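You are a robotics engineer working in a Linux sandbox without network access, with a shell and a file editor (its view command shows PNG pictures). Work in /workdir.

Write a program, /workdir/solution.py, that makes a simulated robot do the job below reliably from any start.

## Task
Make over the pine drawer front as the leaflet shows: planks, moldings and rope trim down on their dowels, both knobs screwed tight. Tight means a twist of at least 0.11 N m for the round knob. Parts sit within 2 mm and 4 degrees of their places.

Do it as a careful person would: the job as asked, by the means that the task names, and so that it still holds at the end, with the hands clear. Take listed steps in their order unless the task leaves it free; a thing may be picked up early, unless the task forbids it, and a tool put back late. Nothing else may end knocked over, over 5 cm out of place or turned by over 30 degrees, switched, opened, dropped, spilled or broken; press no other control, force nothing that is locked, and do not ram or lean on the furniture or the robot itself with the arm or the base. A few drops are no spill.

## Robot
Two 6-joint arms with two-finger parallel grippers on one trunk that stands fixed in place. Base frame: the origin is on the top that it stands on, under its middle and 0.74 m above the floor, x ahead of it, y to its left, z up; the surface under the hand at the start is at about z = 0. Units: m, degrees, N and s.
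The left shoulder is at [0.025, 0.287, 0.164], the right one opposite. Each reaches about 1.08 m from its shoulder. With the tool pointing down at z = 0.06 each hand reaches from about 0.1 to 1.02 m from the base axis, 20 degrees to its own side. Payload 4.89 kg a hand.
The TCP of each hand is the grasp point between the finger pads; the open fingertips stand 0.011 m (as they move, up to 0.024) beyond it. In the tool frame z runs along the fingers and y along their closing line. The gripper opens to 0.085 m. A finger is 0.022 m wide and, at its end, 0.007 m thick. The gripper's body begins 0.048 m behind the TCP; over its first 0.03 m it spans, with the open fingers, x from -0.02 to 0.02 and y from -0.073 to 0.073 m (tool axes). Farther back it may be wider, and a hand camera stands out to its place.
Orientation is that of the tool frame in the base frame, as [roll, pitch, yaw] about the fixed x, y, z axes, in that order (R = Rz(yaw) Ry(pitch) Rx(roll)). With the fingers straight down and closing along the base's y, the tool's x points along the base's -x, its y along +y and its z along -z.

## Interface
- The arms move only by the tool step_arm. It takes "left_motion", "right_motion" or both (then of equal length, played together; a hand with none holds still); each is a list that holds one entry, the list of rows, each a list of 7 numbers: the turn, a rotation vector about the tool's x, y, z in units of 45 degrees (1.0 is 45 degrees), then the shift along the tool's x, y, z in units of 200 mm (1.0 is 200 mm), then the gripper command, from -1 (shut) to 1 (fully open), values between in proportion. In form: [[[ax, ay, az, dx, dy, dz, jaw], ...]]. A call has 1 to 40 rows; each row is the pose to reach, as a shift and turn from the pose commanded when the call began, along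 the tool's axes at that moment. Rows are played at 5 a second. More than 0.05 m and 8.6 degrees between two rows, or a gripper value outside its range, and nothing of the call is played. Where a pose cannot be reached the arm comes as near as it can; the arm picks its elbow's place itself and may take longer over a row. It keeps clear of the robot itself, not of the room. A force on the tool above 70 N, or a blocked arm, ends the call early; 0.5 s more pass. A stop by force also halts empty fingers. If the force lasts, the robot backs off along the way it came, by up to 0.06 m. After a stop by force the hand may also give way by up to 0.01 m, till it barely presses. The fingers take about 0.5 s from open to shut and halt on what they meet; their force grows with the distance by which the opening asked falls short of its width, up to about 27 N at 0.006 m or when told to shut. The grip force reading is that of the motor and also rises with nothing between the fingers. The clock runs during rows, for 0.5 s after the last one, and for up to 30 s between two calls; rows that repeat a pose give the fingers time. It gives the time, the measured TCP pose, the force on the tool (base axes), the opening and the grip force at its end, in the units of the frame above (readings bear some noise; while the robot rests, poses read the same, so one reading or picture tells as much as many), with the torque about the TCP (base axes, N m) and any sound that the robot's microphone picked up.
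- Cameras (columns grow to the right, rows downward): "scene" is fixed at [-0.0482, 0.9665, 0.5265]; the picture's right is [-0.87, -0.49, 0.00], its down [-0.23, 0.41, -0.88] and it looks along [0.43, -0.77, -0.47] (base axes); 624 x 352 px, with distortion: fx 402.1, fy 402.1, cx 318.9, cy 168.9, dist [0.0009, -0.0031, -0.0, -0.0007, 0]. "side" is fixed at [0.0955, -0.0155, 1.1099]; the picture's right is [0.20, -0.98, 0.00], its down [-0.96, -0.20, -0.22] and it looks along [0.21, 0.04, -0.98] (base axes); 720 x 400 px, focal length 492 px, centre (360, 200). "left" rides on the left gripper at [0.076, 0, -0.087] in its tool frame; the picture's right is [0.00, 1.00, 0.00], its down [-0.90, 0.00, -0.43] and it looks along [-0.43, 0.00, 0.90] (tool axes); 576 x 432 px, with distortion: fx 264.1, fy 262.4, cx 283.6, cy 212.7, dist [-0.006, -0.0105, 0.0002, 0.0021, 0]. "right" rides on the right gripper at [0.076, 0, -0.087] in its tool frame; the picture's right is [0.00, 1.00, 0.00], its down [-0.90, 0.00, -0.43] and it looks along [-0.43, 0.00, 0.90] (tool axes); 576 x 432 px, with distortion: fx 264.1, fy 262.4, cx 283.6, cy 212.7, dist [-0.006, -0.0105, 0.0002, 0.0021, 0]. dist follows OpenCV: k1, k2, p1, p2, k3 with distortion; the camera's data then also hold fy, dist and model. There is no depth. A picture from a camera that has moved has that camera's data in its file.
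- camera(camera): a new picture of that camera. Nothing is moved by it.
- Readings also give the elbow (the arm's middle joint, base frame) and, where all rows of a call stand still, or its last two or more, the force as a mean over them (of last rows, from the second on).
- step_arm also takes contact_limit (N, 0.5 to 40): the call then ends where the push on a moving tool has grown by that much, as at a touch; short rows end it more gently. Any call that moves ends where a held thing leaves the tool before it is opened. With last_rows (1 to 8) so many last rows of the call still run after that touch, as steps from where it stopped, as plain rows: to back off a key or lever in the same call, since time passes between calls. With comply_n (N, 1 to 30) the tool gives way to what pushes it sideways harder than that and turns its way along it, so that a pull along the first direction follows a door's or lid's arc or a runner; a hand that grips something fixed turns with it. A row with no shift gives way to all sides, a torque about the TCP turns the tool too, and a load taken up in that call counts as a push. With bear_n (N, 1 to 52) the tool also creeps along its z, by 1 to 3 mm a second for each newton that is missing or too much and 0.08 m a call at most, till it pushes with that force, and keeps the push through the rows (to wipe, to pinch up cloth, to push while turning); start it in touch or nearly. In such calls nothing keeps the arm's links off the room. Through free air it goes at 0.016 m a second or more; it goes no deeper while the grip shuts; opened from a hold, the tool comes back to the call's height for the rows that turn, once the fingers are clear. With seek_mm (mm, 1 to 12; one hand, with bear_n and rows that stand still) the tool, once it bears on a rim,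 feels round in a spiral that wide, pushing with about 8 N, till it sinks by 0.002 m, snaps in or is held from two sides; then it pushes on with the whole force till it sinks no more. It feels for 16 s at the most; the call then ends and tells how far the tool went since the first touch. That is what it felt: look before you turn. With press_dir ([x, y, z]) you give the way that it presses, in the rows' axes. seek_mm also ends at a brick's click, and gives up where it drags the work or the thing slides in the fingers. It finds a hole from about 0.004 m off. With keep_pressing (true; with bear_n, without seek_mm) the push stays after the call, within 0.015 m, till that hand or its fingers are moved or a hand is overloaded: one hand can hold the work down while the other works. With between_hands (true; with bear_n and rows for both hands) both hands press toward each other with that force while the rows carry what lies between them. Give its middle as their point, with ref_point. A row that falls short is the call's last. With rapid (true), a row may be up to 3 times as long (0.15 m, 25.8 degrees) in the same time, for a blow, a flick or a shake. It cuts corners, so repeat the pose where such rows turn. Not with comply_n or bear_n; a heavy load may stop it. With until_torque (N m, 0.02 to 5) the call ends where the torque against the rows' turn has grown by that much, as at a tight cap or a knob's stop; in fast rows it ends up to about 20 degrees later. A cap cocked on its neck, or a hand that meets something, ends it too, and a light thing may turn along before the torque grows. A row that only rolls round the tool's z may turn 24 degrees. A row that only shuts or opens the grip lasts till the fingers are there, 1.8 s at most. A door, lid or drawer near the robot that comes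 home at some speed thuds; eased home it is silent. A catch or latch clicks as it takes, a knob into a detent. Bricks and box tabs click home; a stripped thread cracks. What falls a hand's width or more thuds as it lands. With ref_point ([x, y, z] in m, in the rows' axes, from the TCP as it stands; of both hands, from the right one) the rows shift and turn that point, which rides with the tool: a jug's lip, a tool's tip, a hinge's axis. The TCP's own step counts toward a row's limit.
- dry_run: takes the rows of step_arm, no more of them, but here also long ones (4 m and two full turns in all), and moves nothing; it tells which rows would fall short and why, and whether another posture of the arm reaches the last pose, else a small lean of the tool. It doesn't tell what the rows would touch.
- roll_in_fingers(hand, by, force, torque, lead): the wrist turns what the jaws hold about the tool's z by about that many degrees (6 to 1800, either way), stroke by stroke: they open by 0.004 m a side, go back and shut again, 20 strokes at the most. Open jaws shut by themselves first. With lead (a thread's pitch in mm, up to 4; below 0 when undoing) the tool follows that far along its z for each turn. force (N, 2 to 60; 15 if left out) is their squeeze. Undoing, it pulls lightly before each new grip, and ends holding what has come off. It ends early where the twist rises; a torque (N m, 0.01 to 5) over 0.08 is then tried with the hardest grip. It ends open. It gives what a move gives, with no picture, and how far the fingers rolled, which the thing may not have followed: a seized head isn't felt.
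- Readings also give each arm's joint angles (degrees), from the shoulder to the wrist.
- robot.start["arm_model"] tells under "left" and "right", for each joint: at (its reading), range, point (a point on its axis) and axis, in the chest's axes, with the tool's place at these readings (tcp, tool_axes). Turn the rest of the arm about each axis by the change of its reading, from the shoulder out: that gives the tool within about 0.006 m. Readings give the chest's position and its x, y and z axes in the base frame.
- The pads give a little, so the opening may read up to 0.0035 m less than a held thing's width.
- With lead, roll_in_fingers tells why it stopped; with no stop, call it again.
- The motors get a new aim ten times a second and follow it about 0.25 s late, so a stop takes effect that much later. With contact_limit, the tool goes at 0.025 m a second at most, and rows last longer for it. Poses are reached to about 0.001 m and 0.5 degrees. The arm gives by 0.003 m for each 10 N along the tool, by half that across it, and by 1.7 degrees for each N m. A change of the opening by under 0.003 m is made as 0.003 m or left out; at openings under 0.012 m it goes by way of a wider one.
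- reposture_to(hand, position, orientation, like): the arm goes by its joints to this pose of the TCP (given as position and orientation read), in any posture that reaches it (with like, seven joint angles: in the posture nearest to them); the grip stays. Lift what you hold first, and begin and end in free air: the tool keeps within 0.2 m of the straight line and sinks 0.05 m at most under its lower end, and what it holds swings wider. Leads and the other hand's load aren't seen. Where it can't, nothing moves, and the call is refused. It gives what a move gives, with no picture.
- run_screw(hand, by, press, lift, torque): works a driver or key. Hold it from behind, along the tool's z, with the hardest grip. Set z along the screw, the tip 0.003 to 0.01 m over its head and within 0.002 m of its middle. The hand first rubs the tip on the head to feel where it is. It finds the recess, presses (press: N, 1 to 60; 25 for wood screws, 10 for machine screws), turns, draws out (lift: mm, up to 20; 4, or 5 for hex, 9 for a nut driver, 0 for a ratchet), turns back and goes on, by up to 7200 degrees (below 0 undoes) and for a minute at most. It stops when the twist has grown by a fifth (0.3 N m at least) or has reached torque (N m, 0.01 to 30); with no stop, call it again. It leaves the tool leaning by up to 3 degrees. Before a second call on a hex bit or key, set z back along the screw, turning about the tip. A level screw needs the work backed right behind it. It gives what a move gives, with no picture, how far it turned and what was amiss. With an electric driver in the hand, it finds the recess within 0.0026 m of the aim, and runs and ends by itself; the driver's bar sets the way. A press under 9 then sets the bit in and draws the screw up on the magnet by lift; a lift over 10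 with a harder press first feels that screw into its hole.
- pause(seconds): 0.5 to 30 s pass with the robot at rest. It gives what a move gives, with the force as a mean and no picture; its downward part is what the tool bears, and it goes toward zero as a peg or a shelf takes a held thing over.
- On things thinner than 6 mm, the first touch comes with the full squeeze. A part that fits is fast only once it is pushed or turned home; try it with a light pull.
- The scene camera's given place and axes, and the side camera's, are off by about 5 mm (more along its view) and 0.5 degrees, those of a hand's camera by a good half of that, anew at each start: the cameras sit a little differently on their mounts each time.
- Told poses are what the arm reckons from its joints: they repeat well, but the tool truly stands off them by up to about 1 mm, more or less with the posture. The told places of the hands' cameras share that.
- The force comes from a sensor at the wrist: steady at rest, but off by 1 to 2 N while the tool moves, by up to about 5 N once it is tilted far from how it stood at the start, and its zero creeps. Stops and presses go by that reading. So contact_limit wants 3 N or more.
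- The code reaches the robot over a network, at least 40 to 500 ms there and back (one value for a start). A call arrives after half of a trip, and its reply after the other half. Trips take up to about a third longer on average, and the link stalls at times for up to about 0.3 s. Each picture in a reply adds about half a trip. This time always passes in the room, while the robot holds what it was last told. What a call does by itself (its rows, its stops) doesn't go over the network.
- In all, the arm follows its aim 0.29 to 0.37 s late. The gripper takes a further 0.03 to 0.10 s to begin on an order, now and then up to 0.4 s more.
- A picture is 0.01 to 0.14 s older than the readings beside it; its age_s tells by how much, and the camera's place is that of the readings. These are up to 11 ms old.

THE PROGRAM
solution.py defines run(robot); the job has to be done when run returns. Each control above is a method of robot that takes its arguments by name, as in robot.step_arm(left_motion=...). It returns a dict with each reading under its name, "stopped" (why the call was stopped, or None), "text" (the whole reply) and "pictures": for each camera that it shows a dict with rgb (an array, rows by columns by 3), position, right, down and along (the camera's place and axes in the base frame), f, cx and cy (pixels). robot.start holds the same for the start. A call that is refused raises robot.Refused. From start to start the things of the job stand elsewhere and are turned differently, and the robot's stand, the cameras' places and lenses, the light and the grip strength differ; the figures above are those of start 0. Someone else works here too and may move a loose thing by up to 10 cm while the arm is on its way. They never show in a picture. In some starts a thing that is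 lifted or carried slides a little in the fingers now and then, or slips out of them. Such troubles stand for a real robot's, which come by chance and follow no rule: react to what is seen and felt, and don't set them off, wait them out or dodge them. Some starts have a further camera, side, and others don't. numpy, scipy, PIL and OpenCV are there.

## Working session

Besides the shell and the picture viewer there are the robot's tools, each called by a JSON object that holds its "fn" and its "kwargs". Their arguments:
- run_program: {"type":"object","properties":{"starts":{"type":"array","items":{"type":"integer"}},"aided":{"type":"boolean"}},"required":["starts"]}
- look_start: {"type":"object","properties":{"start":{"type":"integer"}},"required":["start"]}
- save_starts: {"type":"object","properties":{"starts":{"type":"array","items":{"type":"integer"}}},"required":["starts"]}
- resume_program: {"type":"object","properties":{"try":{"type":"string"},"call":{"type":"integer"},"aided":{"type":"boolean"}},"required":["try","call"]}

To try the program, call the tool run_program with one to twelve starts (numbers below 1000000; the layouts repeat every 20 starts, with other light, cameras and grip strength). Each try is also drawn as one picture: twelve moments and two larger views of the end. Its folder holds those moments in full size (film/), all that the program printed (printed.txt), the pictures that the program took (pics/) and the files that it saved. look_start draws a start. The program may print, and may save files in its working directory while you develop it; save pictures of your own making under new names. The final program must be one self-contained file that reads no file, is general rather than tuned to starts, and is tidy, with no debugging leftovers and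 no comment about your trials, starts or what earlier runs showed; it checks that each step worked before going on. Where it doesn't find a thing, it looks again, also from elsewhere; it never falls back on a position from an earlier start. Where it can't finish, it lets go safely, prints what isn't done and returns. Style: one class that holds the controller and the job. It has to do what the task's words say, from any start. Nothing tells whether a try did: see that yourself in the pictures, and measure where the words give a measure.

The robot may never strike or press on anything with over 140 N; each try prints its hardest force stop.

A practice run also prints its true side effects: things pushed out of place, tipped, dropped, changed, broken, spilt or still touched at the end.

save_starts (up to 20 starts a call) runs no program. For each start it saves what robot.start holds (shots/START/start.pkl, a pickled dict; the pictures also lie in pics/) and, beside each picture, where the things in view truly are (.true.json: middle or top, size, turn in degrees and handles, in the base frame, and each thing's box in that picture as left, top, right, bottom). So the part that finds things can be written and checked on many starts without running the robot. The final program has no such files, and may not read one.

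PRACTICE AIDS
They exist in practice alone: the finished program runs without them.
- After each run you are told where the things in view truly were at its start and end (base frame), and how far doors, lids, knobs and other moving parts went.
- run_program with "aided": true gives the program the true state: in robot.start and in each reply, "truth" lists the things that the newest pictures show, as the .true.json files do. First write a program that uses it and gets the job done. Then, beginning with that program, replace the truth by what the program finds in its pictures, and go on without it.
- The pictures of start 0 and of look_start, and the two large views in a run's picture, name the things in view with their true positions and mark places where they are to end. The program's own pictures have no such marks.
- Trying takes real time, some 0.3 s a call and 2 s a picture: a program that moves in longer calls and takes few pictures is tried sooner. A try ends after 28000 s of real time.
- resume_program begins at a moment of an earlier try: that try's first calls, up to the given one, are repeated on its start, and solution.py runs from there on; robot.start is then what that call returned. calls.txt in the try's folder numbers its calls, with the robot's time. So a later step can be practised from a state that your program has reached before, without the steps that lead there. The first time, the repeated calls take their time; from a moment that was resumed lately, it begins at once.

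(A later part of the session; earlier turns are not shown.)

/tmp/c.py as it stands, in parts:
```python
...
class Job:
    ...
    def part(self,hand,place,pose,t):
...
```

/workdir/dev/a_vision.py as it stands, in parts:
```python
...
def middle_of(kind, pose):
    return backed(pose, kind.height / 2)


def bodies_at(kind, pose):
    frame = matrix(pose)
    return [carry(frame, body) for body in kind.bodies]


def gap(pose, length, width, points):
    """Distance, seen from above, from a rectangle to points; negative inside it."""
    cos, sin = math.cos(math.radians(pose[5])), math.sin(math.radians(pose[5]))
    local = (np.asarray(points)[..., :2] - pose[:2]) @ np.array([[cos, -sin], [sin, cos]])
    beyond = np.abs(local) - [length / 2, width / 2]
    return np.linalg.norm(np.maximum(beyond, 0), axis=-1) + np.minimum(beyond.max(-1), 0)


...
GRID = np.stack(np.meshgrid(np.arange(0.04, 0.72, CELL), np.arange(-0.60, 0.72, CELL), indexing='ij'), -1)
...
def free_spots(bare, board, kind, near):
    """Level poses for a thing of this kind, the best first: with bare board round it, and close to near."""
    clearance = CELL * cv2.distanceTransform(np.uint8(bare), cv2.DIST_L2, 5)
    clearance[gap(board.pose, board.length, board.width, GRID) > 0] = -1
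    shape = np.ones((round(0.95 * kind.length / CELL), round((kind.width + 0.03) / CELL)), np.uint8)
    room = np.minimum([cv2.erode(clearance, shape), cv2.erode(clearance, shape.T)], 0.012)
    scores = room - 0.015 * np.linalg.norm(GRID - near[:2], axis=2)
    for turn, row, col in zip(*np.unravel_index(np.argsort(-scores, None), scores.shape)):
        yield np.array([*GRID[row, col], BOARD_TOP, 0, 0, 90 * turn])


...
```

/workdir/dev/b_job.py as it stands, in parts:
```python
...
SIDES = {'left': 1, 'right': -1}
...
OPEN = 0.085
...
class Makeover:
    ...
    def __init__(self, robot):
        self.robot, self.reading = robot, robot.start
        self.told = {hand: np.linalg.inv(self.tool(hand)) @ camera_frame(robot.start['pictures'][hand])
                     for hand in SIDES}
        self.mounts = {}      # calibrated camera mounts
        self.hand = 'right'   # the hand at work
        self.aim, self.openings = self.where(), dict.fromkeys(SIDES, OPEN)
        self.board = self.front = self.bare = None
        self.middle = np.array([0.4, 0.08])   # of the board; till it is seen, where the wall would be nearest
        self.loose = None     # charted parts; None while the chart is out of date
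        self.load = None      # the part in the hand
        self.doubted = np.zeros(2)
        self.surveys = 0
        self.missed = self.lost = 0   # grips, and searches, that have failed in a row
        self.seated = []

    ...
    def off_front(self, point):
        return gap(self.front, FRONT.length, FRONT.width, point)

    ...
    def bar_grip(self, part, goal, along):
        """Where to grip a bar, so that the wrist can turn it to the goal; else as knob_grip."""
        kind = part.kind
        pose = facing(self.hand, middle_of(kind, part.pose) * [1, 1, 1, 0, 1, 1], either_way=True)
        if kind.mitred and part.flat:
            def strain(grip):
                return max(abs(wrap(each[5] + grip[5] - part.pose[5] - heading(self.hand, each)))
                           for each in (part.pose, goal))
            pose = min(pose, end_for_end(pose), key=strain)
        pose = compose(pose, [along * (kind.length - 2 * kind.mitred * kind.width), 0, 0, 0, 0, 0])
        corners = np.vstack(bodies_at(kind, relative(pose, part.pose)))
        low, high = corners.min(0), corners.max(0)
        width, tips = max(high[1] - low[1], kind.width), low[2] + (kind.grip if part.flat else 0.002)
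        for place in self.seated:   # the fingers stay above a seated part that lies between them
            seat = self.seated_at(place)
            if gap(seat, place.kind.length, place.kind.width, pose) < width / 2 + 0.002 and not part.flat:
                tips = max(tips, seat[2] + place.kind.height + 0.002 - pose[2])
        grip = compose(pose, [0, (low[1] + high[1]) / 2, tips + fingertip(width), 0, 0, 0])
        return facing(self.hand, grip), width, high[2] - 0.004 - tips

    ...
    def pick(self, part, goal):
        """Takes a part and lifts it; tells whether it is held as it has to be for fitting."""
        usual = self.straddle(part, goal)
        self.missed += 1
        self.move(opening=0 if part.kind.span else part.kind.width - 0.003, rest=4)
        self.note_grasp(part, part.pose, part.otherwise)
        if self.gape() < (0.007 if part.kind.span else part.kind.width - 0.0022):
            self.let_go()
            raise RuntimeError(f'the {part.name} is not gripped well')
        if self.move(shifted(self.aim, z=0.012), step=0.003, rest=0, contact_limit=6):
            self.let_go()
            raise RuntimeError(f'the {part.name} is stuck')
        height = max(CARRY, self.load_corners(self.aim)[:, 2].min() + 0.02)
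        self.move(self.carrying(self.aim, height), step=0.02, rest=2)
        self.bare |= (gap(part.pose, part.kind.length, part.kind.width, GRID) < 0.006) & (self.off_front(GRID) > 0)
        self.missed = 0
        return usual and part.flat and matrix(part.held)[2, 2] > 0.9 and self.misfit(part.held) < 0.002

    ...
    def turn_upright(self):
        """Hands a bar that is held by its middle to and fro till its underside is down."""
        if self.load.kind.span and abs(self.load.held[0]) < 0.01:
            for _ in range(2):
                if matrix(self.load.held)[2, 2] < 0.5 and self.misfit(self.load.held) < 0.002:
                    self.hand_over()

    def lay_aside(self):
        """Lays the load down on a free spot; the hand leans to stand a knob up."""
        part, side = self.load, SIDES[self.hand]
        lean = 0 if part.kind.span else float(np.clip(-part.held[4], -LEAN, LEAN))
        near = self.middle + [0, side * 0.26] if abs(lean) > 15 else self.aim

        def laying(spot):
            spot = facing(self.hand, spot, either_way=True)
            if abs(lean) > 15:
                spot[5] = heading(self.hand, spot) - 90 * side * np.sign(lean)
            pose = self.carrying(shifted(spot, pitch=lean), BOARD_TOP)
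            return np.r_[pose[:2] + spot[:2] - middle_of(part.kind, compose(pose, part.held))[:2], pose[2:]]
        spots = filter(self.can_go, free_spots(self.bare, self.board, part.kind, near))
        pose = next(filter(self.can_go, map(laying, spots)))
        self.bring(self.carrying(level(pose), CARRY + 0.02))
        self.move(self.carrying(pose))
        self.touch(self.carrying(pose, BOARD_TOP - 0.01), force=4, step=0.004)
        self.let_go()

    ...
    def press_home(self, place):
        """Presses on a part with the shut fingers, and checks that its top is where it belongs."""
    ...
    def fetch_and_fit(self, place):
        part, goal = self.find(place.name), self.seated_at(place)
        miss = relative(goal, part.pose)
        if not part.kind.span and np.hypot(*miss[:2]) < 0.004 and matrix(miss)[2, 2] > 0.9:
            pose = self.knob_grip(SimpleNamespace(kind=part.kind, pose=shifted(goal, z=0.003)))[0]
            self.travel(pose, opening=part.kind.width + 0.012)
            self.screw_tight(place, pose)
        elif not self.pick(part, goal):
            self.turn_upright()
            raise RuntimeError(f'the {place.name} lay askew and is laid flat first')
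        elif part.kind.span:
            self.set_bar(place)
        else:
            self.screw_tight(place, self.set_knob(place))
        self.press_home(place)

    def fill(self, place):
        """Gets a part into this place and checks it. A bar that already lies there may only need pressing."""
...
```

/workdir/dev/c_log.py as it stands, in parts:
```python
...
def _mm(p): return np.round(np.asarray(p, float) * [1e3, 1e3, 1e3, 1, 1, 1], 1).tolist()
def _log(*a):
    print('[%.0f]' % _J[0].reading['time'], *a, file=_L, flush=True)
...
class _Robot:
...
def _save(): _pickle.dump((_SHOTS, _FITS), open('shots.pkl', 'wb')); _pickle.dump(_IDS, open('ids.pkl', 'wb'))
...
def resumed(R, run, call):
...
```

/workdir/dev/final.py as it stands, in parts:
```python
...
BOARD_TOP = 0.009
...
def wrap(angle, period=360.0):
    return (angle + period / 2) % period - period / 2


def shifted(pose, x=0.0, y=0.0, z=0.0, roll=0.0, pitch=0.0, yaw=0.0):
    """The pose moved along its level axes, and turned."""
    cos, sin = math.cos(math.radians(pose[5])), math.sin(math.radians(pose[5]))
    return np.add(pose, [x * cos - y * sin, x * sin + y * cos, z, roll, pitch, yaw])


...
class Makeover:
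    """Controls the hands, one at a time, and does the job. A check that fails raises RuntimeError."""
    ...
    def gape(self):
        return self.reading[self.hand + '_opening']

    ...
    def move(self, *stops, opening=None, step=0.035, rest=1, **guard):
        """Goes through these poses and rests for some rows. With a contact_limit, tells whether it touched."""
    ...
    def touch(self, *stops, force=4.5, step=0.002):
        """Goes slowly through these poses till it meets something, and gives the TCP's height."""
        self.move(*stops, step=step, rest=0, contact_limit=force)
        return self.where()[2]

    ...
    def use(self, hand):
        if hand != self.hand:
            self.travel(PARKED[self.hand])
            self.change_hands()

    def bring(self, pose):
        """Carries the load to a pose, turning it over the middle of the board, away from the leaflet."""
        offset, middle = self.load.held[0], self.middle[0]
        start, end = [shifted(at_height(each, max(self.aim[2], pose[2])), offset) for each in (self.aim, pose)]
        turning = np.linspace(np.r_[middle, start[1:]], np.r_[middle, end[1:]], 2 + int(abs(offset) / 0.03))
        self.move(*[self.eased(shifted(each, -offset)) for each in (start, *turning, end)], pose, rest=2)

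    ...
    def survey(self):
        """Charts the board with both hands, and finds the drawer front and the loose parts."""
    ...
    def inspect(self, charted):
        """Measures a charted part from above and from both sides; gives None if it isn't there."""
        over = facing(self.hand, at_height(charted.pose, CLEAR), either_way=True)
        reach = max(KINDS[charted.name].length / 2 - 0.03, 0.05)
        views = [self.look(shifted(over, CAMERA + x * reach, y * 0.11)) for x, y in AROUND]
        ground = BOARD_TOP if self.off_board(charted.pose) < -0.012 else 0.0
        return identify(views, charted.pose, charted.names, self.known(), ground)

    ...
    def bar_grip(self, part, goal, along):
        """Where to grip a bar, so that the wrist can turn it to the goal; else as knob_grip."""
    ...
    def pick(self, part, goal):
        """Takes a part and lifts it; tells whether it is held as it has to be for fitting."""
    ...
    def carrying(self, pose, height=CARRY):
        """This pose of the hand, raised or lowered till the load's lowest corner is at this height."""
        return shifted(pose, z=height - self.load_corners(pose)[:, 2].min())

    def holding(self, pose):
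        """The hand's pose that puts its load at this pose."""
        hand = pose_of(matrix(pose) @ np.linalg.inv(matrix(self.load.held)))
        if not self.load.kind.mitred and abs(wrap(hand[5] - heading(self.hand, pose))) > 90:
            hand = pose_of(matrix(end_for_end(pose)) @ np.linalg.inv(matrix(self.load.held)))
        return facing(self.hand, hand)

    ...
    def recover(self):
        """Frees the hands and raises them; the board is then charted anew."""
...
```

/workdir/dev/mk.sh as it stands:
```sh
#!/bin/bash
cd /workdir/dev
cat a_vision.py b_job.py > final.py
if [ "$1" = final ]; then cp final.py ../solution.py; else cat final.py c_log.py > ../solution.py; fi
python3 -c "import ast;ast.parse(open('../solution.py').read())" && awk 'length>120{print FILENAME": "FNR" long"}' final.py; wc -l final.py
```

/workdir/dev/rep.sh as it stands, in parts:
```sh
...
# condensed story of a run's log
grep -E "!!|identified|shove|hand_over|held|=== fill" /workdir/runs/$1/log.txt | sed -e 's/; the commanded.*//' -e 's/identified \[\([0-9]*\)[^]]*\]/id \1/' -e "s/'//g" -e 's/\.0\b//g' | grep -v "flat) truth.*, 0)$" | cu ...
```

View /workdir/pics/m1.png

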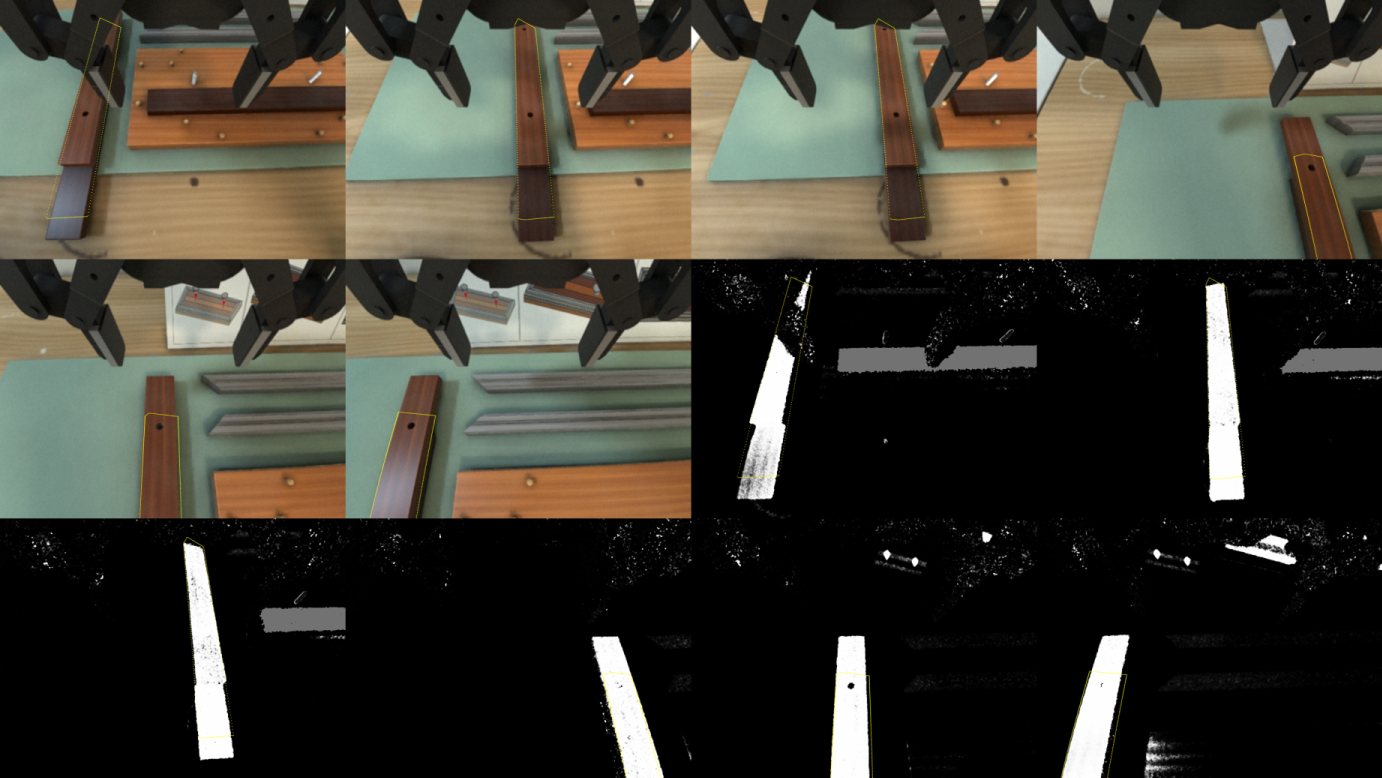

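```bash
cd /workdir/dev && python3 - <<'E'
b=open('b_job.py').read()
def sub(s,old,new):
    assert s.count(old)==1,(s.count(old),old); return s.replace(old,new)
b=sub(b,"""        for place in self.seated:   # the fingers stay""","""        if self.relaid % 2 and not part.flat:   # still askew: it may be the upper of two that were moved as one
            tips = max(tips, -0.002)
        for place in self.seated:   # the fingers stay""")
b=sub(b,"self.missed = self.lost = 0   # grips, and searches, that have failed in a row","self.missed = self.lost = self.relaid = 0   # grips, searches and layings flat that came in a row")
b=sub(b,"""            self.turn_upright()
""","""            self.relaid += 1
            self.turn_upright()
""")
b=sub(b,"""        self.press_home(place)

    def fill""","""        self.relaid = 0
        self.press_home(place)

    def fill""")
open('b_job.py','w').write(b)
E
./mk.sh; cat ex8.py | head -50; sed -n '/^_bring = /,/^Makeover.bring/p' c_log.py
```

```text
1336 final.py

def run(robot):
    R = _Robot(robot); j = resumed(R, '017_start2', 417)
    def truth(name, near):
        j.look(np.r_[near[0] + 0.03, near[1], 0.14, 0, 0, 0])
        t = min([t for t in _SHOTS[-1]['truth'] if t['name'] == name], key=lambda t: math.dist(t['centre'][:2], near[:2]))
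        _log('TRUTH', name, t['centre'], t['yaw'], t['tilt']); return t
    def drag(name, near, top, force, dx, dy, opening=0, yaw=0, roll=0):
        t = truth(name, near)
        p = np.r_[t['centre'][:2], top, roll, 0, yaw]
        p = backed(p, fingertip(opening))
        j.travel(shifted(p, z=0.02), opening=opening); j.move(rest=3)
        j.touch(shifted(p, z=-0.006), force=3)
        j.move(rest=5, bear_n=force, keep_pressing=True); _log('pressed', j.reading['right_wrist_force'], _mm(j.where()))
        j.aim = j.where()
        j.move(j.aim + [dx, dy, 0, 0, 0, 0], step=0.002, bear_n=force, rest=0, keep_pressing=True); _log('dragged', force, dx, dy, opening, yaw, roll, j.reading['right_wrist_force'], _mm(j.where()))
        j.aim = j.where(); j.move(shifted(j.aim, z=0.03))
        return truth(name, near)['centre']
    try:
        j.move(shifted(j.aim, z=0.04))
        c = [0.317, -0.144]
        c = drag('short molding', c, 0.026, 4, 0, -0.016)
        c = drag('short molding', c, 0.026, 12, 0, -0.016)
        c = drag('short molding', c, 0.026, 6, 0.016, 0)
        c = drag('short molding', c, 0.026, 6, 0, -0.016, opening=0.04, yaw=90)
        c = drag('short molding', c, 0.026, 6, 0, -0.016, opening=0.012)
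        c = drag('short molding', c, 0.026, 6, 0, -0.016, roll=20)
    except Exception:
        _log(_tb.format_exc())
    finally: _save()
_bring = Makeover.bring
def _bring2(self, pose):
    import sys
    if sys._getframe(1).f_code.co_name in ('set_bar', 'set_knob'):
        key = len(self.seated)
        if DROP.get(key, 0) > self.robot.rng.random():
            DROP[key] -= 1; self.robot.drop = True; self.robot.width = self.gape()
    return _bring(self, pose)
Makeover.bring = _bring2
```

```bash
cd /workdir/dev && cat > ex10.py <<'E'

def stage(j, name, near, goal, hand=None, along=0.0, lift=0.0, rel=False):
    c = min((c for c in j.loose if name in c.names), key=lambda c: math.dist(c.pose[:2], near))
    j.use(hand or ('right' if c.pose[1] < j.middle[1] + 0.12 else 'left'))
    part = j.inspect(c)
    if part.kind.span:
        g = j.bar_grip(part, part.pose, along)
        j.grips = lambda *a: [(0.012, *g)]
    j.pick(part, part.pose); j.__dict__.pop('grips', None)
    goal = np.array(goal(part.pose) if callable(goal) else goal, float)
    pose = j.holding(goal)
    j.bring(j.carrying(pose)); j.touch(shifted(pose, z=lift), step=0.004)
    j.move(opening=j.gape() + 0.005, rest=3); j.load = None; j.move(shifted(j.aim, z=0.04))
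    _log('STAGED', name, _mm(goal)); return goal
def run(robot):
    R = _Robot(robot); j = _J[0] = Makeover(R)
    _f = j.fill
    def fill(place):
        _log('=== fill', place.name, 'call', R.calls, 'shot', len(_SHOTS)); _f(place)
    try:
        j.recover(); j.survey(); m = j.middle; f = j.front
        if m[0] > 0.352:
            stage(j, 'drilled plank', (0.35, 0.37), [m[0] + 0.03, m[1] + 0.228, BOARD_TOP + 0.012, 0, 0, 0])
            stage(j, 'long molding', (0.43, 0.07), lambda p: np.r_[f[0] + 0.083 + 0.011 + 0.002, f[1], BOARD_TOP, 0, 0, f[5] + wrap(p[5] - f[5] + 90) - wrap(p[5] - f[5] + 90, 180) - 0 * 90 if 0 else f[5] + 180 * round(wrap(p[5] - f[5]) / 180)], lift=0.011)
            stage(j, 'short molding', (0.29, -0.2), lambda p: p + [0, 0.031, 0, 0, 0, 0], lift=0.010)
            stage(j, 'knob', (0.42, -0.22), [m[0] + 0.064, m[1] - 0.221 - 0.037, BOARD_TOP, 0, 0, 0], lift=0.016)
        else:
            stage(j, 'rope trim', (0.34, -0.27), [0.25, -0.33, BOARD_TOP, 0, 0, 0], along=0.25, hand='right')
            stage(j, 'short molding', (0.27, -0.14), lambda p: np.r_[0.19, -0.17, BOARD_TOP, 0, 0, p[5] + 40], hand='left')
            stage(j, 'dark plank', (0.32, 0.44), [0.235, 0.45, BOARD_TOP, 0, 0, 10], along=0.3)
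            stage(j, 'knob', (0.40, -0.14), [m[0] + 0.2, -0.2, 0, 0, 0, 0])
        _log('STAGING DONE', R.calls)
        j.fill = fill; j.run()
    except Exception:
        _log(_tb.format_exc()); print(_tb.format_exc())
    finally: _save()
E
cat final.py c_log.py ex10.py > ../solution.py
```

```text
(no output)
```

{"fn": "run_program", "kwargs": {"starts": [74,47], "aided": true}}

```text
start 74: the program ran to its end; ended at 137 s after 69 calls; force stops 0; side effects: none; picture: runs/026_start74/film.png
truly, at the start (base frame, m): pine drawer front middle [0.298, 0.076, 0.028], turned -90.0 degrees; long molding middle [0.429, 0.075, 0.018], turned -90.0 degrees; long molding middle [0.482, 0.075, 0.018], turned 90.0 degrees; short molding middle [0.292, -0.144, 0.018], turned 180.0 degrees; short molding middle [0.292, -0.199, 0.018], turned 0.0 degrees; drilled plank middle [0.353, 0.371, 0.015], turned 0.0 degrees; dark plank middle [0.352, 0.304, 0.015], turned 0.0 degrees; dark plank middle [0.353, 0.438, 0.015], turned 0.0 degrees; rope trim middle [0.361, -0.269, 0.017], turned 0.0 degrees; round knob middle [0.427, -0.145, 0.026], turned -90.0 degrees; round knob middle [0.418, -0.224, 0.026], turned 89.0 degrees; drawer front leaflet middle [0.667, 0.046, 0.133], turned -86.0 degrees; drawer front work board middle [0.363, 0.076, 0.005], turned -90.0 degrees
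truly, at the end (base frame, m): pine drawer front middle [0.298, 0.076, 0.028], turned -90.0 degrees; long molding middle [0.429, 0.075, 0.018], turned -90.0 degrees; long molding middle [0.482, 0.075, 0.018], turned 90.0 degrees; short molding middle [0.292, -0.144, 0.018], turned 180.0 degrees; short molding middle [0.292, -0.199, 0.018], turned 0.0 degrees; drilled plank middle [0.359, 0.344, 0.015], turned 0.0 degrees; dark plank middle [0.352, 0.304, 0.015], turned 0.0 degrees; dark plank middle [0.353, 0.438, 0.015], turned 0.0 degrees; rope trim middle [0.361, -0.269, 0.017], turned 0.0 degrees; round knob middle [0.427, -0.145, 0.026], turned -90.0 degrees; round knob middle [0.418, -0.224, 0.026], turned 89.0 degrees; drawer front work board middle [0.363, 0.076, 0.005], turned -90.0 degrees; drawer front leaflet middle [0.667, 0.046, 0.133], turned -86.0 degrees
Traceback (most recent call last):
  File "solution.py", line 1467, in run
    stage(j, 'drilled plank', (0.35, 0.37), [m[0] + 0.03, m[1] + 0.228, BOARD_TOP + 0.012, 0, 0, 0])
    ~~~~~^^^^^^^^^^^^^^^^^^^^^^^^^^^^^^^^^^^^^^^^^^^^^^^^^^^^^^^^^^^^^^^^^^^^^^^^^^^^^^^^^^^^^^^^^^^
  File "solution.py", line 1456, in stage
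    j.bring(j.carrying(pose)); j.touch(shifted(pose, z=lift), step=0.004)
    ~~~~~~~^^^^^^^^^^^^^^^^^^
  File "solution.py", line 1425, in _bring2
    return _bring(self, pose)
  File "solution.py", line 836, in bring
    self.move(*[self.eased(shifted(each, -offset)) for each in (start, *turning, end)], pose, rest=2)
    ~~~~~~~~~^^^^^^^^^^^^^^^^^^^^^^^^^^^^^^^^^^^^^^^^^^^^^^^^^^^^^^^^^^^^^^^^^^^^^^^^^^^^^^^^^^^^^^^^
  File "solution.py", line 793, in move
    raise RuntimeError(self.reading['stopped'])
RuntimeError: stopped in row 5 (left hand): the held thing left the tool; the commanded pose is now the measured one

start 47: the program ran to its end; ended at 2074 s after 868 calls; force stops 0; side effects: none; picture: runs/026_start47/film.png
truly, at the start (base frame, m): pine drawer front middle [0.272, 0.076, 0.028], turned -90.0 degrees; long molding middle [0.403, 0.076, 0.018], turned -90.0 degrees; long molding middle [0.449, 0.057, 0.018], turned 93.0 degrees; short molding middle [0.267, -0.144, 0.018], turned -180.0 degrees; short molding middle [0.267, -0.199, 0.018], turned 0.0 degrees; drilled plank middle [0.325, 0.371, 0.015], turned 0.0 degrees; dark plank middle [0.325, 0.304, 0.015], turned 0.0 degrees; dark plank middle [0.325, 0.438, 0.015], turned 0.0 degrees; rope trim middle [0.337, -0.269, 0.017], turned 0.0 degrees; round knob middle [0.402, -0.144, 0.026], turned -90.0 degrees; round knob middle [0.417, -0.204, 0.026], turned -69.0 degrees; drawer front leaflet middle [0.628, 0.069, 0.133], turned -90.0 degrees; drawer front work board middle [0.337, 0.076, 0.005], turned -90.0 degrees
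truly, at the end (base frame, m): pine drawer front middle [0.269, 0.073, 0.028], turned -90.0 degrees; long molding middle [0.213, 0.074, 0.036], turned -90.0 degrees; long molding middle [0.341, 0.074, 0.036], turned 90.0 degrees; short molding middle [0.277, -0.085, 0.036], turned 0.0 degrees; short molding middle [0.278, 0.233, 0.036], turned 180.0 degrees; drilled plank middle [0.277, 0.073, 0.033], turned -90.0 degrees; dark plank middle [0.312, 0.073, 0.033], turned -90.0 degrees; dark plank middle [0.242, 0.073, 0.033], turned -90.0 degrees; rope trim middle [0.194, 0.074, 0.035], turned 90.0 degrees; round knob middle [0.277, -0.012, 0.056], turned 169.0 degrees; round knob middle [0.277, 0.158, 0.056], turned -42.0 degrees
dark plank: stopped in row 5 (left hand): the held thing left the tool; the commanded pose is now the measured one
short molding: the short molding lay askew and is laid flat first
short molding: stopped in row 4 (right hand): the held thing left the tool; the commanded pose is now the measured one
rope trim: the rope trim lay askew and is laid flat first
knob: the knob lay askew and is laid flat first
The drawer front is made over.
```

```bash
cd /workdir/dev && sed -n '/STAGING DONE/,$p' ../runs/026_start47/log.txt | grep -E "!!|identified|out of reach|held|shove|heard" | sed -e 's/; the commanded.*//' -e 's/identified \[\([0-9]*\)[^]]*\]/id \1/' -e "s/'//g" -e 's/\.0\b//g' | cut -c1-180; python3 - <<'E'
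s=open('ex10.py').read()
s=s.replace("def stage(j,","def stage(j, *a, **k):\n    for _ in range(4):\n        try: return stage1(j, *a, **k)\n        except RuntimeError as e: _log('stage failed', e); j.__dict__.pop('grips', None); j.recover(); j.survey()\ndef stage1(j,",1)
s=s.replace("c = min((c for c in j.loose if name in c.names), key=lambda c: math.dist(c.pose[:2], near))","c = min((c for c in j.loose if name in c.names), key=lambda c: math.dist(c.pose[:2], near) + (c.name != name) + (c.score < 0.55))")
open('ex10.py','w').write(s)
E
cat final.py c_log.py ex10.py > ../solution.py
```

```text
[388]   id 57 (dark plank, [325.2, 303.9, 15, 0, 0, -0], flat) truth (dark plank, [0.325, 0.304, 0.015], 0, 0)
[404]   held [0.2, 0, -27.5, -0, 0, 0] 0.034
[465]   id 67 (dark plank, [304.9, 461.3, 15, 0, 0, 13.2], flat) truth (dark plank, [0.305, 0.461, 0.015], 13, 0)
[482]   held [0.4, 0, -27, 0, -0, -0] 0.034
[485]   !! pick stopped in row 5 (left hand): the held thing left the tool
[558]   id 82 (dark plank, [304.7, 462.9, 15, 0, 0, 13.6], flat) truth (dark plank, [0.305, 0.463, 0.015], 14, 0)
[575]   held [-0.4, 0, -27.3, -0, -0, 0] 0.034
[633]   id 92 (drilled plank, [325.3, 370.6, 15, 0, 0, 0], flat) truth (drilled plank, [0.325, 0.371, 0.015], 0, 0)
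[650]   held [-0.2, 0, -28.1, 0, -0, 0] 0.034
[720]   id 102 (long molding, [449.1, 57, 17.5, 0, 0, 92.9], flat) truth (long molding, [0.449, 0.057, 0.018], 93, 0)
[733]   held [-0.3, 0, -33.5, -0, -0, 0] 0.0216
[794]   id 112 (long molding, [402.7, 75.5, 17.5, 0, 0, 270], flat) truth (long molding, [0.403, 0.076, 0.018], -90, 0)
[812]   held [0.3, 0, -33, 0, 0, 180] 0.0216
[893]   text 453 left hand out of reach, approached as far as the arm can: row 1 (row 1: the arm would meet the other arm; short by 0.01 m and 0 degrees)
[895]   text 455 left hand out of reach, approached as far as the arm can: row 1 (row 1: the arm would meet the other arm; short by 0.031 m and 0 degrees)
[897]   id 122 (short molding, [210.4, -169.9, 17.5, 0, 0, 220.1], flat) truth (short molding, [0.21, -0.17, 0.018], -140, 0)
[897]   text 457 left hand out of reach, approached as far as the arm can: row 5 (row 5: the arm would meet the other arm; short by 0.002 m and 4 degrees)
[899]   text 458 left hand out of reach, approached as far as the arm can: row 2 (row 2: the arm would meet the other arm; short by 0.004 m and 8 degrees)
[901]   text 459 left hand out of reach, approached as far as the arm can: row 1 (row 1: the arm would meet the other arm; short by 0.005 m and 7 degrees)
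[904]   text 462 left hand out of reach, approached as far as the arm can: row 1 (row 1: the arm would meet the other arm; short by 0.003 m and 7 degrees)
[907]   text 464 left hand out of reach, approached as far as the arm can: row 1 (row 1: the arm would meet the other arm; short by 0.004 m and 6 degrees)
[924]   held [-44.3, 0, -33.8, 0, 0, -180] 0.0216
[1011]   id 141 (short molding, [244.5, -142.7, 17.5, 0, 0, 180.2], flat) truth (short molding, [0.244, -0.142, 0.018], -180, 0)
[1021]   held [-0.1, 0, -33.8, -0, 0, -180] 0.0216
[1028]   !! set_bar stopped in row 4 (right hand): the held thing left the tool
[1098]   id 157 (short molding, [266.8, -199.1, 17.5, 0, 0, 0.1], flat) truth (short molding, [0.267, -0.199, 0.018], 0, 0)
[1108]   held [-0.2, 0, -33, -0, 0, -0] 0.0216
[1182]   id 167 (short molding, [289.5, -143.1, 17.5, 0, 0, 179.6], flat) truth (short molding, [0.29, -0.143, 0.018], 179, 0)
[1192]   held [-0.1, 0, -33, -0, 0, -180] 0.0216
[1261]   id 177 (rope trim, [270.3, -326.7, 20.9, -1.5, -1.5, 178.1], ASKEW) truth (rope trim, [0.272, -0.327, 0.017], -2, 0)
[1287]   held [-23.7, 0, -26.6, -0, 0, -180] 0.0136
[1377]   id 193 (rope trim, [327.9, -328.5, 17, 0, 0, 0.1], flat) truth (rope trim, [0.328, -0.329, 0.017], 0, 0)
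[1387]   held [-0.2, 0, -28.1, -0, -0, 0] 0.0136
[1445]   id 203 (knob, [536.2, -199, 18.6, -0.7, -3.7, 41.1], ASKEW) truth (round knob, [0.537, -0.2, 0.017], 168, 0)
[1465]   held [1.2, 0, -42.6, 0, -3.1, 0] 0.0356
[1549]   id 217 (knob, [416.7, -204, 26.5, 0, 0, 0], flat) truth (round knob, [0.417, -0.204, 0.026], -69, 0)
[1566]   held [-0, 0, -42.8, 0, 0, 0] 0.036
[1829]   id 226 (knob, [493.9, -199.8, 26.5, 0, 0, 0], flat) truth (round knob, [0.494, -0.2, 0.026], 168, 0)
[1840]   held [0.1, 0, -43.2, 0, -0, 0] 0.036
```

{"fn": "run_program", "kwargs": {"starts": [94], "aided": true}}

```text
start 94: the program ran to its end; ended at 1437 s after 760 calls; force stops 0; side effects: none; picture: runs/027_start94/film.png
truly, at the start (base frame, m): pine drawer front middle [0.298, 0.076, 0.028], turned -90.0 degrees; long molding middle [0.429, 0.075, 0.018], turned -90.0 degrees; long molding middle [0.482, 0.075, 0.018], turned 90.0 degrees; short molding middle [0.292, -0.144, 0.018], turned 180.0 degrees; short molding middle [0.292, -0.199, 0.018], turned 0.0 degrees; drilled plank middle [0.353, 0.371, 0.015], turned 0.0 degrees; dark plank middle [0.352, 0.304, 0.015], turned 0.0 degrees; dark plank middle [0.353, 0.438, 0.015], turned 0.0 degrees; rope trim middle [0.361, -0.269, 0.017], turned 0.0 degrees; round knob middle [0.427, -0.145, 0.026], turned -90.0 degrees; round knob middle [0.418, -0.224, 0.026], turned 89.0 degrees; drawer front leaflet middle [0.667, 0.046, 0.133], turned -86.0 degrees; drawer front work board middle [0.363, 0.076, 0.005], turned -90.0 degrees
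truly, at the end (base frame, m): pine drawer front middle [0.298, 0.076, 0.028], turned -90.0 degrees; long molding middle [0.394, 0.076, 0.018], turned -90.0 degrees; long molding middle [0.482, 0.075, 0.018], turned 90.0 degrees; short molding middle [0.292, -0.144, 0.018], turned 180.0 degrees; short molding middle [0.292, -0.168, 0.018], turned 0.0 degrees; drilled plank middle [0.39, 0.302, 0.027], turned 0.0 degrees; dark plank middle [0.353, 0.304, 0.015], turned 0.0 degrees; dark plank middle [0.342, 0.076, 0.033], turned -90.0 degrees; rope trim middle [0.361, -0.269, 0.017], turned 0.0 degrees; round knob middle [0.482, -0.211, 0.026], turned -89.0 degrees; round knob middle [0.424, -0.184, 0.026], turned 35.0 degrees
dark plank: the dark plank lay askew and is laid flat first
dark plank: the dark plank lay askew and is laid flat first
dark plank: the dark plank lay askew and is laid flat first
dark plank: the dark plank lay askew and is laid flat first
dark plank: the dark plank lay askew and is laid flat first
dark plank: the dark plank lay askew and is laid flat first
dark plank: the dark plank lay askew and is laid flat first
dark plank: the dark plank lay askew and is laid flat first
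dark plank: the dark plank lay askew and is laid flat first
dark plank: the dark plank lay askew and is laid flat first
dark plank: the dark plank lay askew and is laid flat first
dark plank: the dark plank lay askew and is laid flat first
Not done: dark plank, drilled plank, long molding, long molding, short molding, short molding, rope trim, knob, knob
```

```bash
cd /workdir/dev && sed -n '/STAGING DONE/,$p' ../runs/027_start94/log.txt | grep -E "!!|identified|held|touch|stock d" | sed -n '8,34p' | sed -e 's/; the commanded.*//' -e 's/identified \[\([0-9]*\)[^]]*\]/id \1/' -e "s/'//g" -e 's/\.0\b//g' | cut -c1-180
```

```text
[365]   touch above end 1.7 free [341.8, 75.2, 53.9, 0.1, 0, -90.3] off [-0, -0.6] [-1.5, -1.1, 4] 0.0339
[375]   touch above end 7.1 stopped [343, 190.3, 62.9, 0, 0.1, -90.3] off [0.5, -0.2] [-0.8, -0.4, 0.3] 0
[381]   touch above end 7 stopped [341.1, -39.5, 62.8, 0, 0, -90.3] off [-0, -0.1] [-0.6, -0.9, 1.4] 0
[400]   id 67 (drilled plank, [389.3, 301.4, 27, -0.7, -0.1, -179.7], ASKEW) truth (drilled plank, [0.389, 0.301, 0.027], 0, 0)
[410]   touch above end -0.2 free [389.3, 301.4, 44.1, 0, 0.1, 0.5] off [-0, 0] [-0.4, -0.9, -0.1] 0.0458
[418]   held [0.1, 0, -24.3, -0, -0, -180] 0.0343
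[428]   touch above end 22 stopped [390.1, 301.9, 45.3, 0, 0.1, -0] off [0.2, -0.1] [-0.1, -0.9, 1.1] 0.0339
[462]   stock drilled plank [392, 300, 9, 0, 0, 0] 0.80
[462]   stock dark plank [356, 330, 9, 0, 0, 11.9] 0.27
[462]   stock dark plank [322, 330, 9, 0, 0, 166.1] 0.26
[492]   id 81 (drilled plank, [390.3, 301.7, 26.9, 0.5, -0, 0.2], ASKEW) truth (drilled plank, [0.39, 0.302, 0.027], 0, 0)
[501]   touch above end 0 free [390.4, 301.4, 46.4, 0, 0.1, 0] off [0.1, -0.3] [-0.5, -1.5, 0.7] 0.0458
[510]   held [-0.1, 0, -26.9, 0, -0, 0] 0.0339
[519]   touch above end 21.7 stopped [390.5, 302.1, 47.6, 0, -0.1, -0] off [0.4, 0.1] [-0.7, -1.1, 0.2] 0.0339
[556]   stock dark plank [326, 304, 9, 0, 0, 0] 0.80
[556]   stock dark plank [352, 274, 9, 0, 0, 164.4] 0.24
[556]   stock dark plank [350, 334, 9, 0, 0, 18.6] 0.23
[587]   id 97 (drilled plank, [390.4, 302, 27.2, 1.7, 0.2, 0.1], ASKEW) truth (drilled plank, [0.39, 0.302, 0.027], 0, 0)
[596]   touch above end 0.1 free [390.6, 301.8, 44.3, -0.2, 0.3, 0.4] off [0.1, -0.2] [-0.2, -0.2, 0.9] 0.0465
[605]   held [0.2, 0, -24.2, 0, 0, -0] 0.0339
[614]   touch above end 22.1 stopped [389.9, 302.2, 45.3, -0, 0, 0] off [0.1, 0.2] [0.5, -1.6, 2.4] 0.0339
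[648]   stock drilled plank [390, 300, 9, 0, 0, 0] 0.80
[648]   stock dark plank [358, 330, 9, 0, 0, 10.2] 0.26
[648]   stock dark plank [322, 330, 9, 0, 0, 166.1] 0.25
[678]   id 111 (drilled plank, [389.7, 302.1, 26.9, -1, -0.1, -0.2], ASKEW) truth (drilled plank, [0.39, 0.302, 0.027], 0, 0)
[688]   touch above end -0 free [389.8, 302.3, 46.4, -0, 0, -0] off [0.1, 0.2] [-0.3, -0.5, 1] 0.0473
[696]   held [0.4, 0, -27.7, -0, 0, -0] 0.0339
```

```bash
cd /workdir/dev && python3 - <<'E'
a=open('a_vision.py').read(); b=open('b_job.py').read()
def sub(s,old,new):
    assert s.count(old)==1,(s.count(old),old); return s.replace(old,new)
a=sub(a,"""    room = np.minimum([cv2.erode(clearance, shape), cv2.erode(clearance, shape.T)], 0.012)
    scores = room - 0.015 * np.linalg.norm(GRID - near[:2], axis=2)
""","""    room = [np.minimum(cv2.erode(clearance, each), 0.012) + 0.05 * cv2.blur(np.float32(bare), each.shape[::-1])
            for each in (shape, shape.T)]
    scores = room - 0.015 * np.linalg.norm(GRID - near[:2], axis=2)
""")
b=sub(b,"""        self.bare |= (gap(part.pose, part.kind.length, part.kind.width, GRID) < 0.006) & (self.off_front(GRID) > 0)
""","""        if np.sort(np.vstack(bodies_at(part.kind, part.pose))[:, 2])[3] < BOARD_TOP + 0.004:   # nothing lay under it
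            self.bare |= gap(middle_of(part.kind, part.pose), part.kind.length, part.kind.width, GRID) < 0.006
""")
b=sub(b,"free_spots(self.bare, self.board, part.kind, near))","free_spots(self.bare & (self.off_front(GRID) > 0), self.board, part.kind, near))") if False else b
b=sub(b,"""        spots = filter(self.can_go, free_spots(self.bare, self.board, part.kind, near))
""","""        self.bare &= self.off_front(GRID) > 0
        spots = filter(self.can_go, free_spots(self.bare, self.board, part.kind, near))
""")
open('a_vision.py','w').write(a); open('b_job.py','w').write(b)
E
./mk.sh; grep -n "STAGING DONE" ../runs/027_start94/log.txt; cat > ex11.py <<'E'

def run(robot):
    R = _Robot(robot); j = resumed(R, RUN, CALL)
    _f = j.fill
    def fill(place):
        _log('=== fill', place.name, 'call', R.calls, 'shot', len(_SHOTS)); _f(place)
    j.fill = fill
    for h in SIDES: j.openings[h] = min(j.reading[h + '_opening'], OPEN)
    try: j.run()
    except Exception:
        _log(_tb.format_exc()); print(_tb.format_exc())
    finally: _save()
E
grep "=== fill" ../runs/027_start94/log.txt | head -4
```

```text
1339 final.py
80:[271] STAGING DONE 151
[275] === fill dark plank call 152 shot 47
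[385] === fill dark plank call 216 shot 67
[435] === fill dark plank call 244 shot 73
[526] === fill dark plank call 290 shot 87
```

```bash
cd /workdir/dev && sed -i "s/^        _log('=== fill', place.name, 'call', R.calls, 'shot', len(_SHOTS)); _f(place)/        if any(place is p for p in j.seated): return\n&/" ex11.py && cat > res.sh <<'E'
#!/bin/bash
cd /workdir/dev; ./mk.sh; cat ex11.py >> ../solution.py; echo "RUN, CALL = '$1', $2" >> ../solution.py
E
chmod +x res.sh; ./res.sh 027_start94 216
```

```text
1339 final.py
```

{"fn": "resume_program", "kwargs": {"try": "027_start94", "call": 216, "aided": true}}

```text
start 94: the program ran to its end; ended at 1959 s after 715 calls; force stops 0; side effects: none; picture: runs/028_start94/film.png
truly, at the start (base frame, m): pine drawer front middle [0.298, 0.076, 0.028], turned -90.0 degrees; long molding middle [0.429, 0.075, 0.018], turned -90.0 degrees; long molding middle [0.482, 0.075, 0.018], turned 90.0 degrees; short molding middle [0.292, -0.144, 0.018], turned 180.0 degrees; short molding middle [0.292, -0.199, 0.018], turned 0.0 degrees; drilled plank middle [0.353, 0.371, 0.015], turned 0.0 degrees; dark plank middle [0.352, 0.304, 0.015], turned 0.0 degrees; dark plank middle [0.353, 0.438, 0.015], turned 0.0 degrees; rope trim middle [0.361, -0.269, 0.017], turned 0.0 degrees; round knob middle [0.427, -0.145, 0.026], turned -90.0 degrees; round knob middle [0.418, -0.224, 0.026], turned 89.0 degrees; drawer front leaflet middle [0.667, 0.046, 0.133], turned -86.0 degrees; drawer front work board middle [0.363, 0.076, 0.005], turned -90.0 degrees
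truly, at the end (base frame, m): pine drawer front middle [0.296, 0.075, 0.028], turned -91.0 degrees; long molding middle [0.24, 0.075, 0.036], turned -91.0 degrees; long molding middle [0.368, 0.074, 0.036], turned 89.0 degrees; short molding middle [0.302, -0.084, 0.036], turned -1.0 degrees; short molding middle [0.305, 0.234, 0.036], turned 179.0 degrees; drilled plank middle [0.304, 0.075, 0.033], turned -91.0 degrees; dark plank middle [0.269, 0.075, 0.033], turned -91.0 degrees; dark plank middle [0.339, 0.074, 0.033], turned -91.0 degrees; rope trim middle [0.22, 0.075, 0.035], turned 89.0 degrees; round knob middle [0.303, -0.01, 0.056], turned -63.0 degrees; round knob middle [0.305, 0.16, 0.056], turned 53.0 degrees
dark plank: the dark plank lay askew and is laid flat first
long molding: the fingers had no room beside the long molding
long molding: the fingers had no room beside the long molding
long molding: the long molding lay askew and is laid flat first
short molding: the fingers had no room beside the short molding
knob: the drawer front is not where it was
The drawer front is made over.
```

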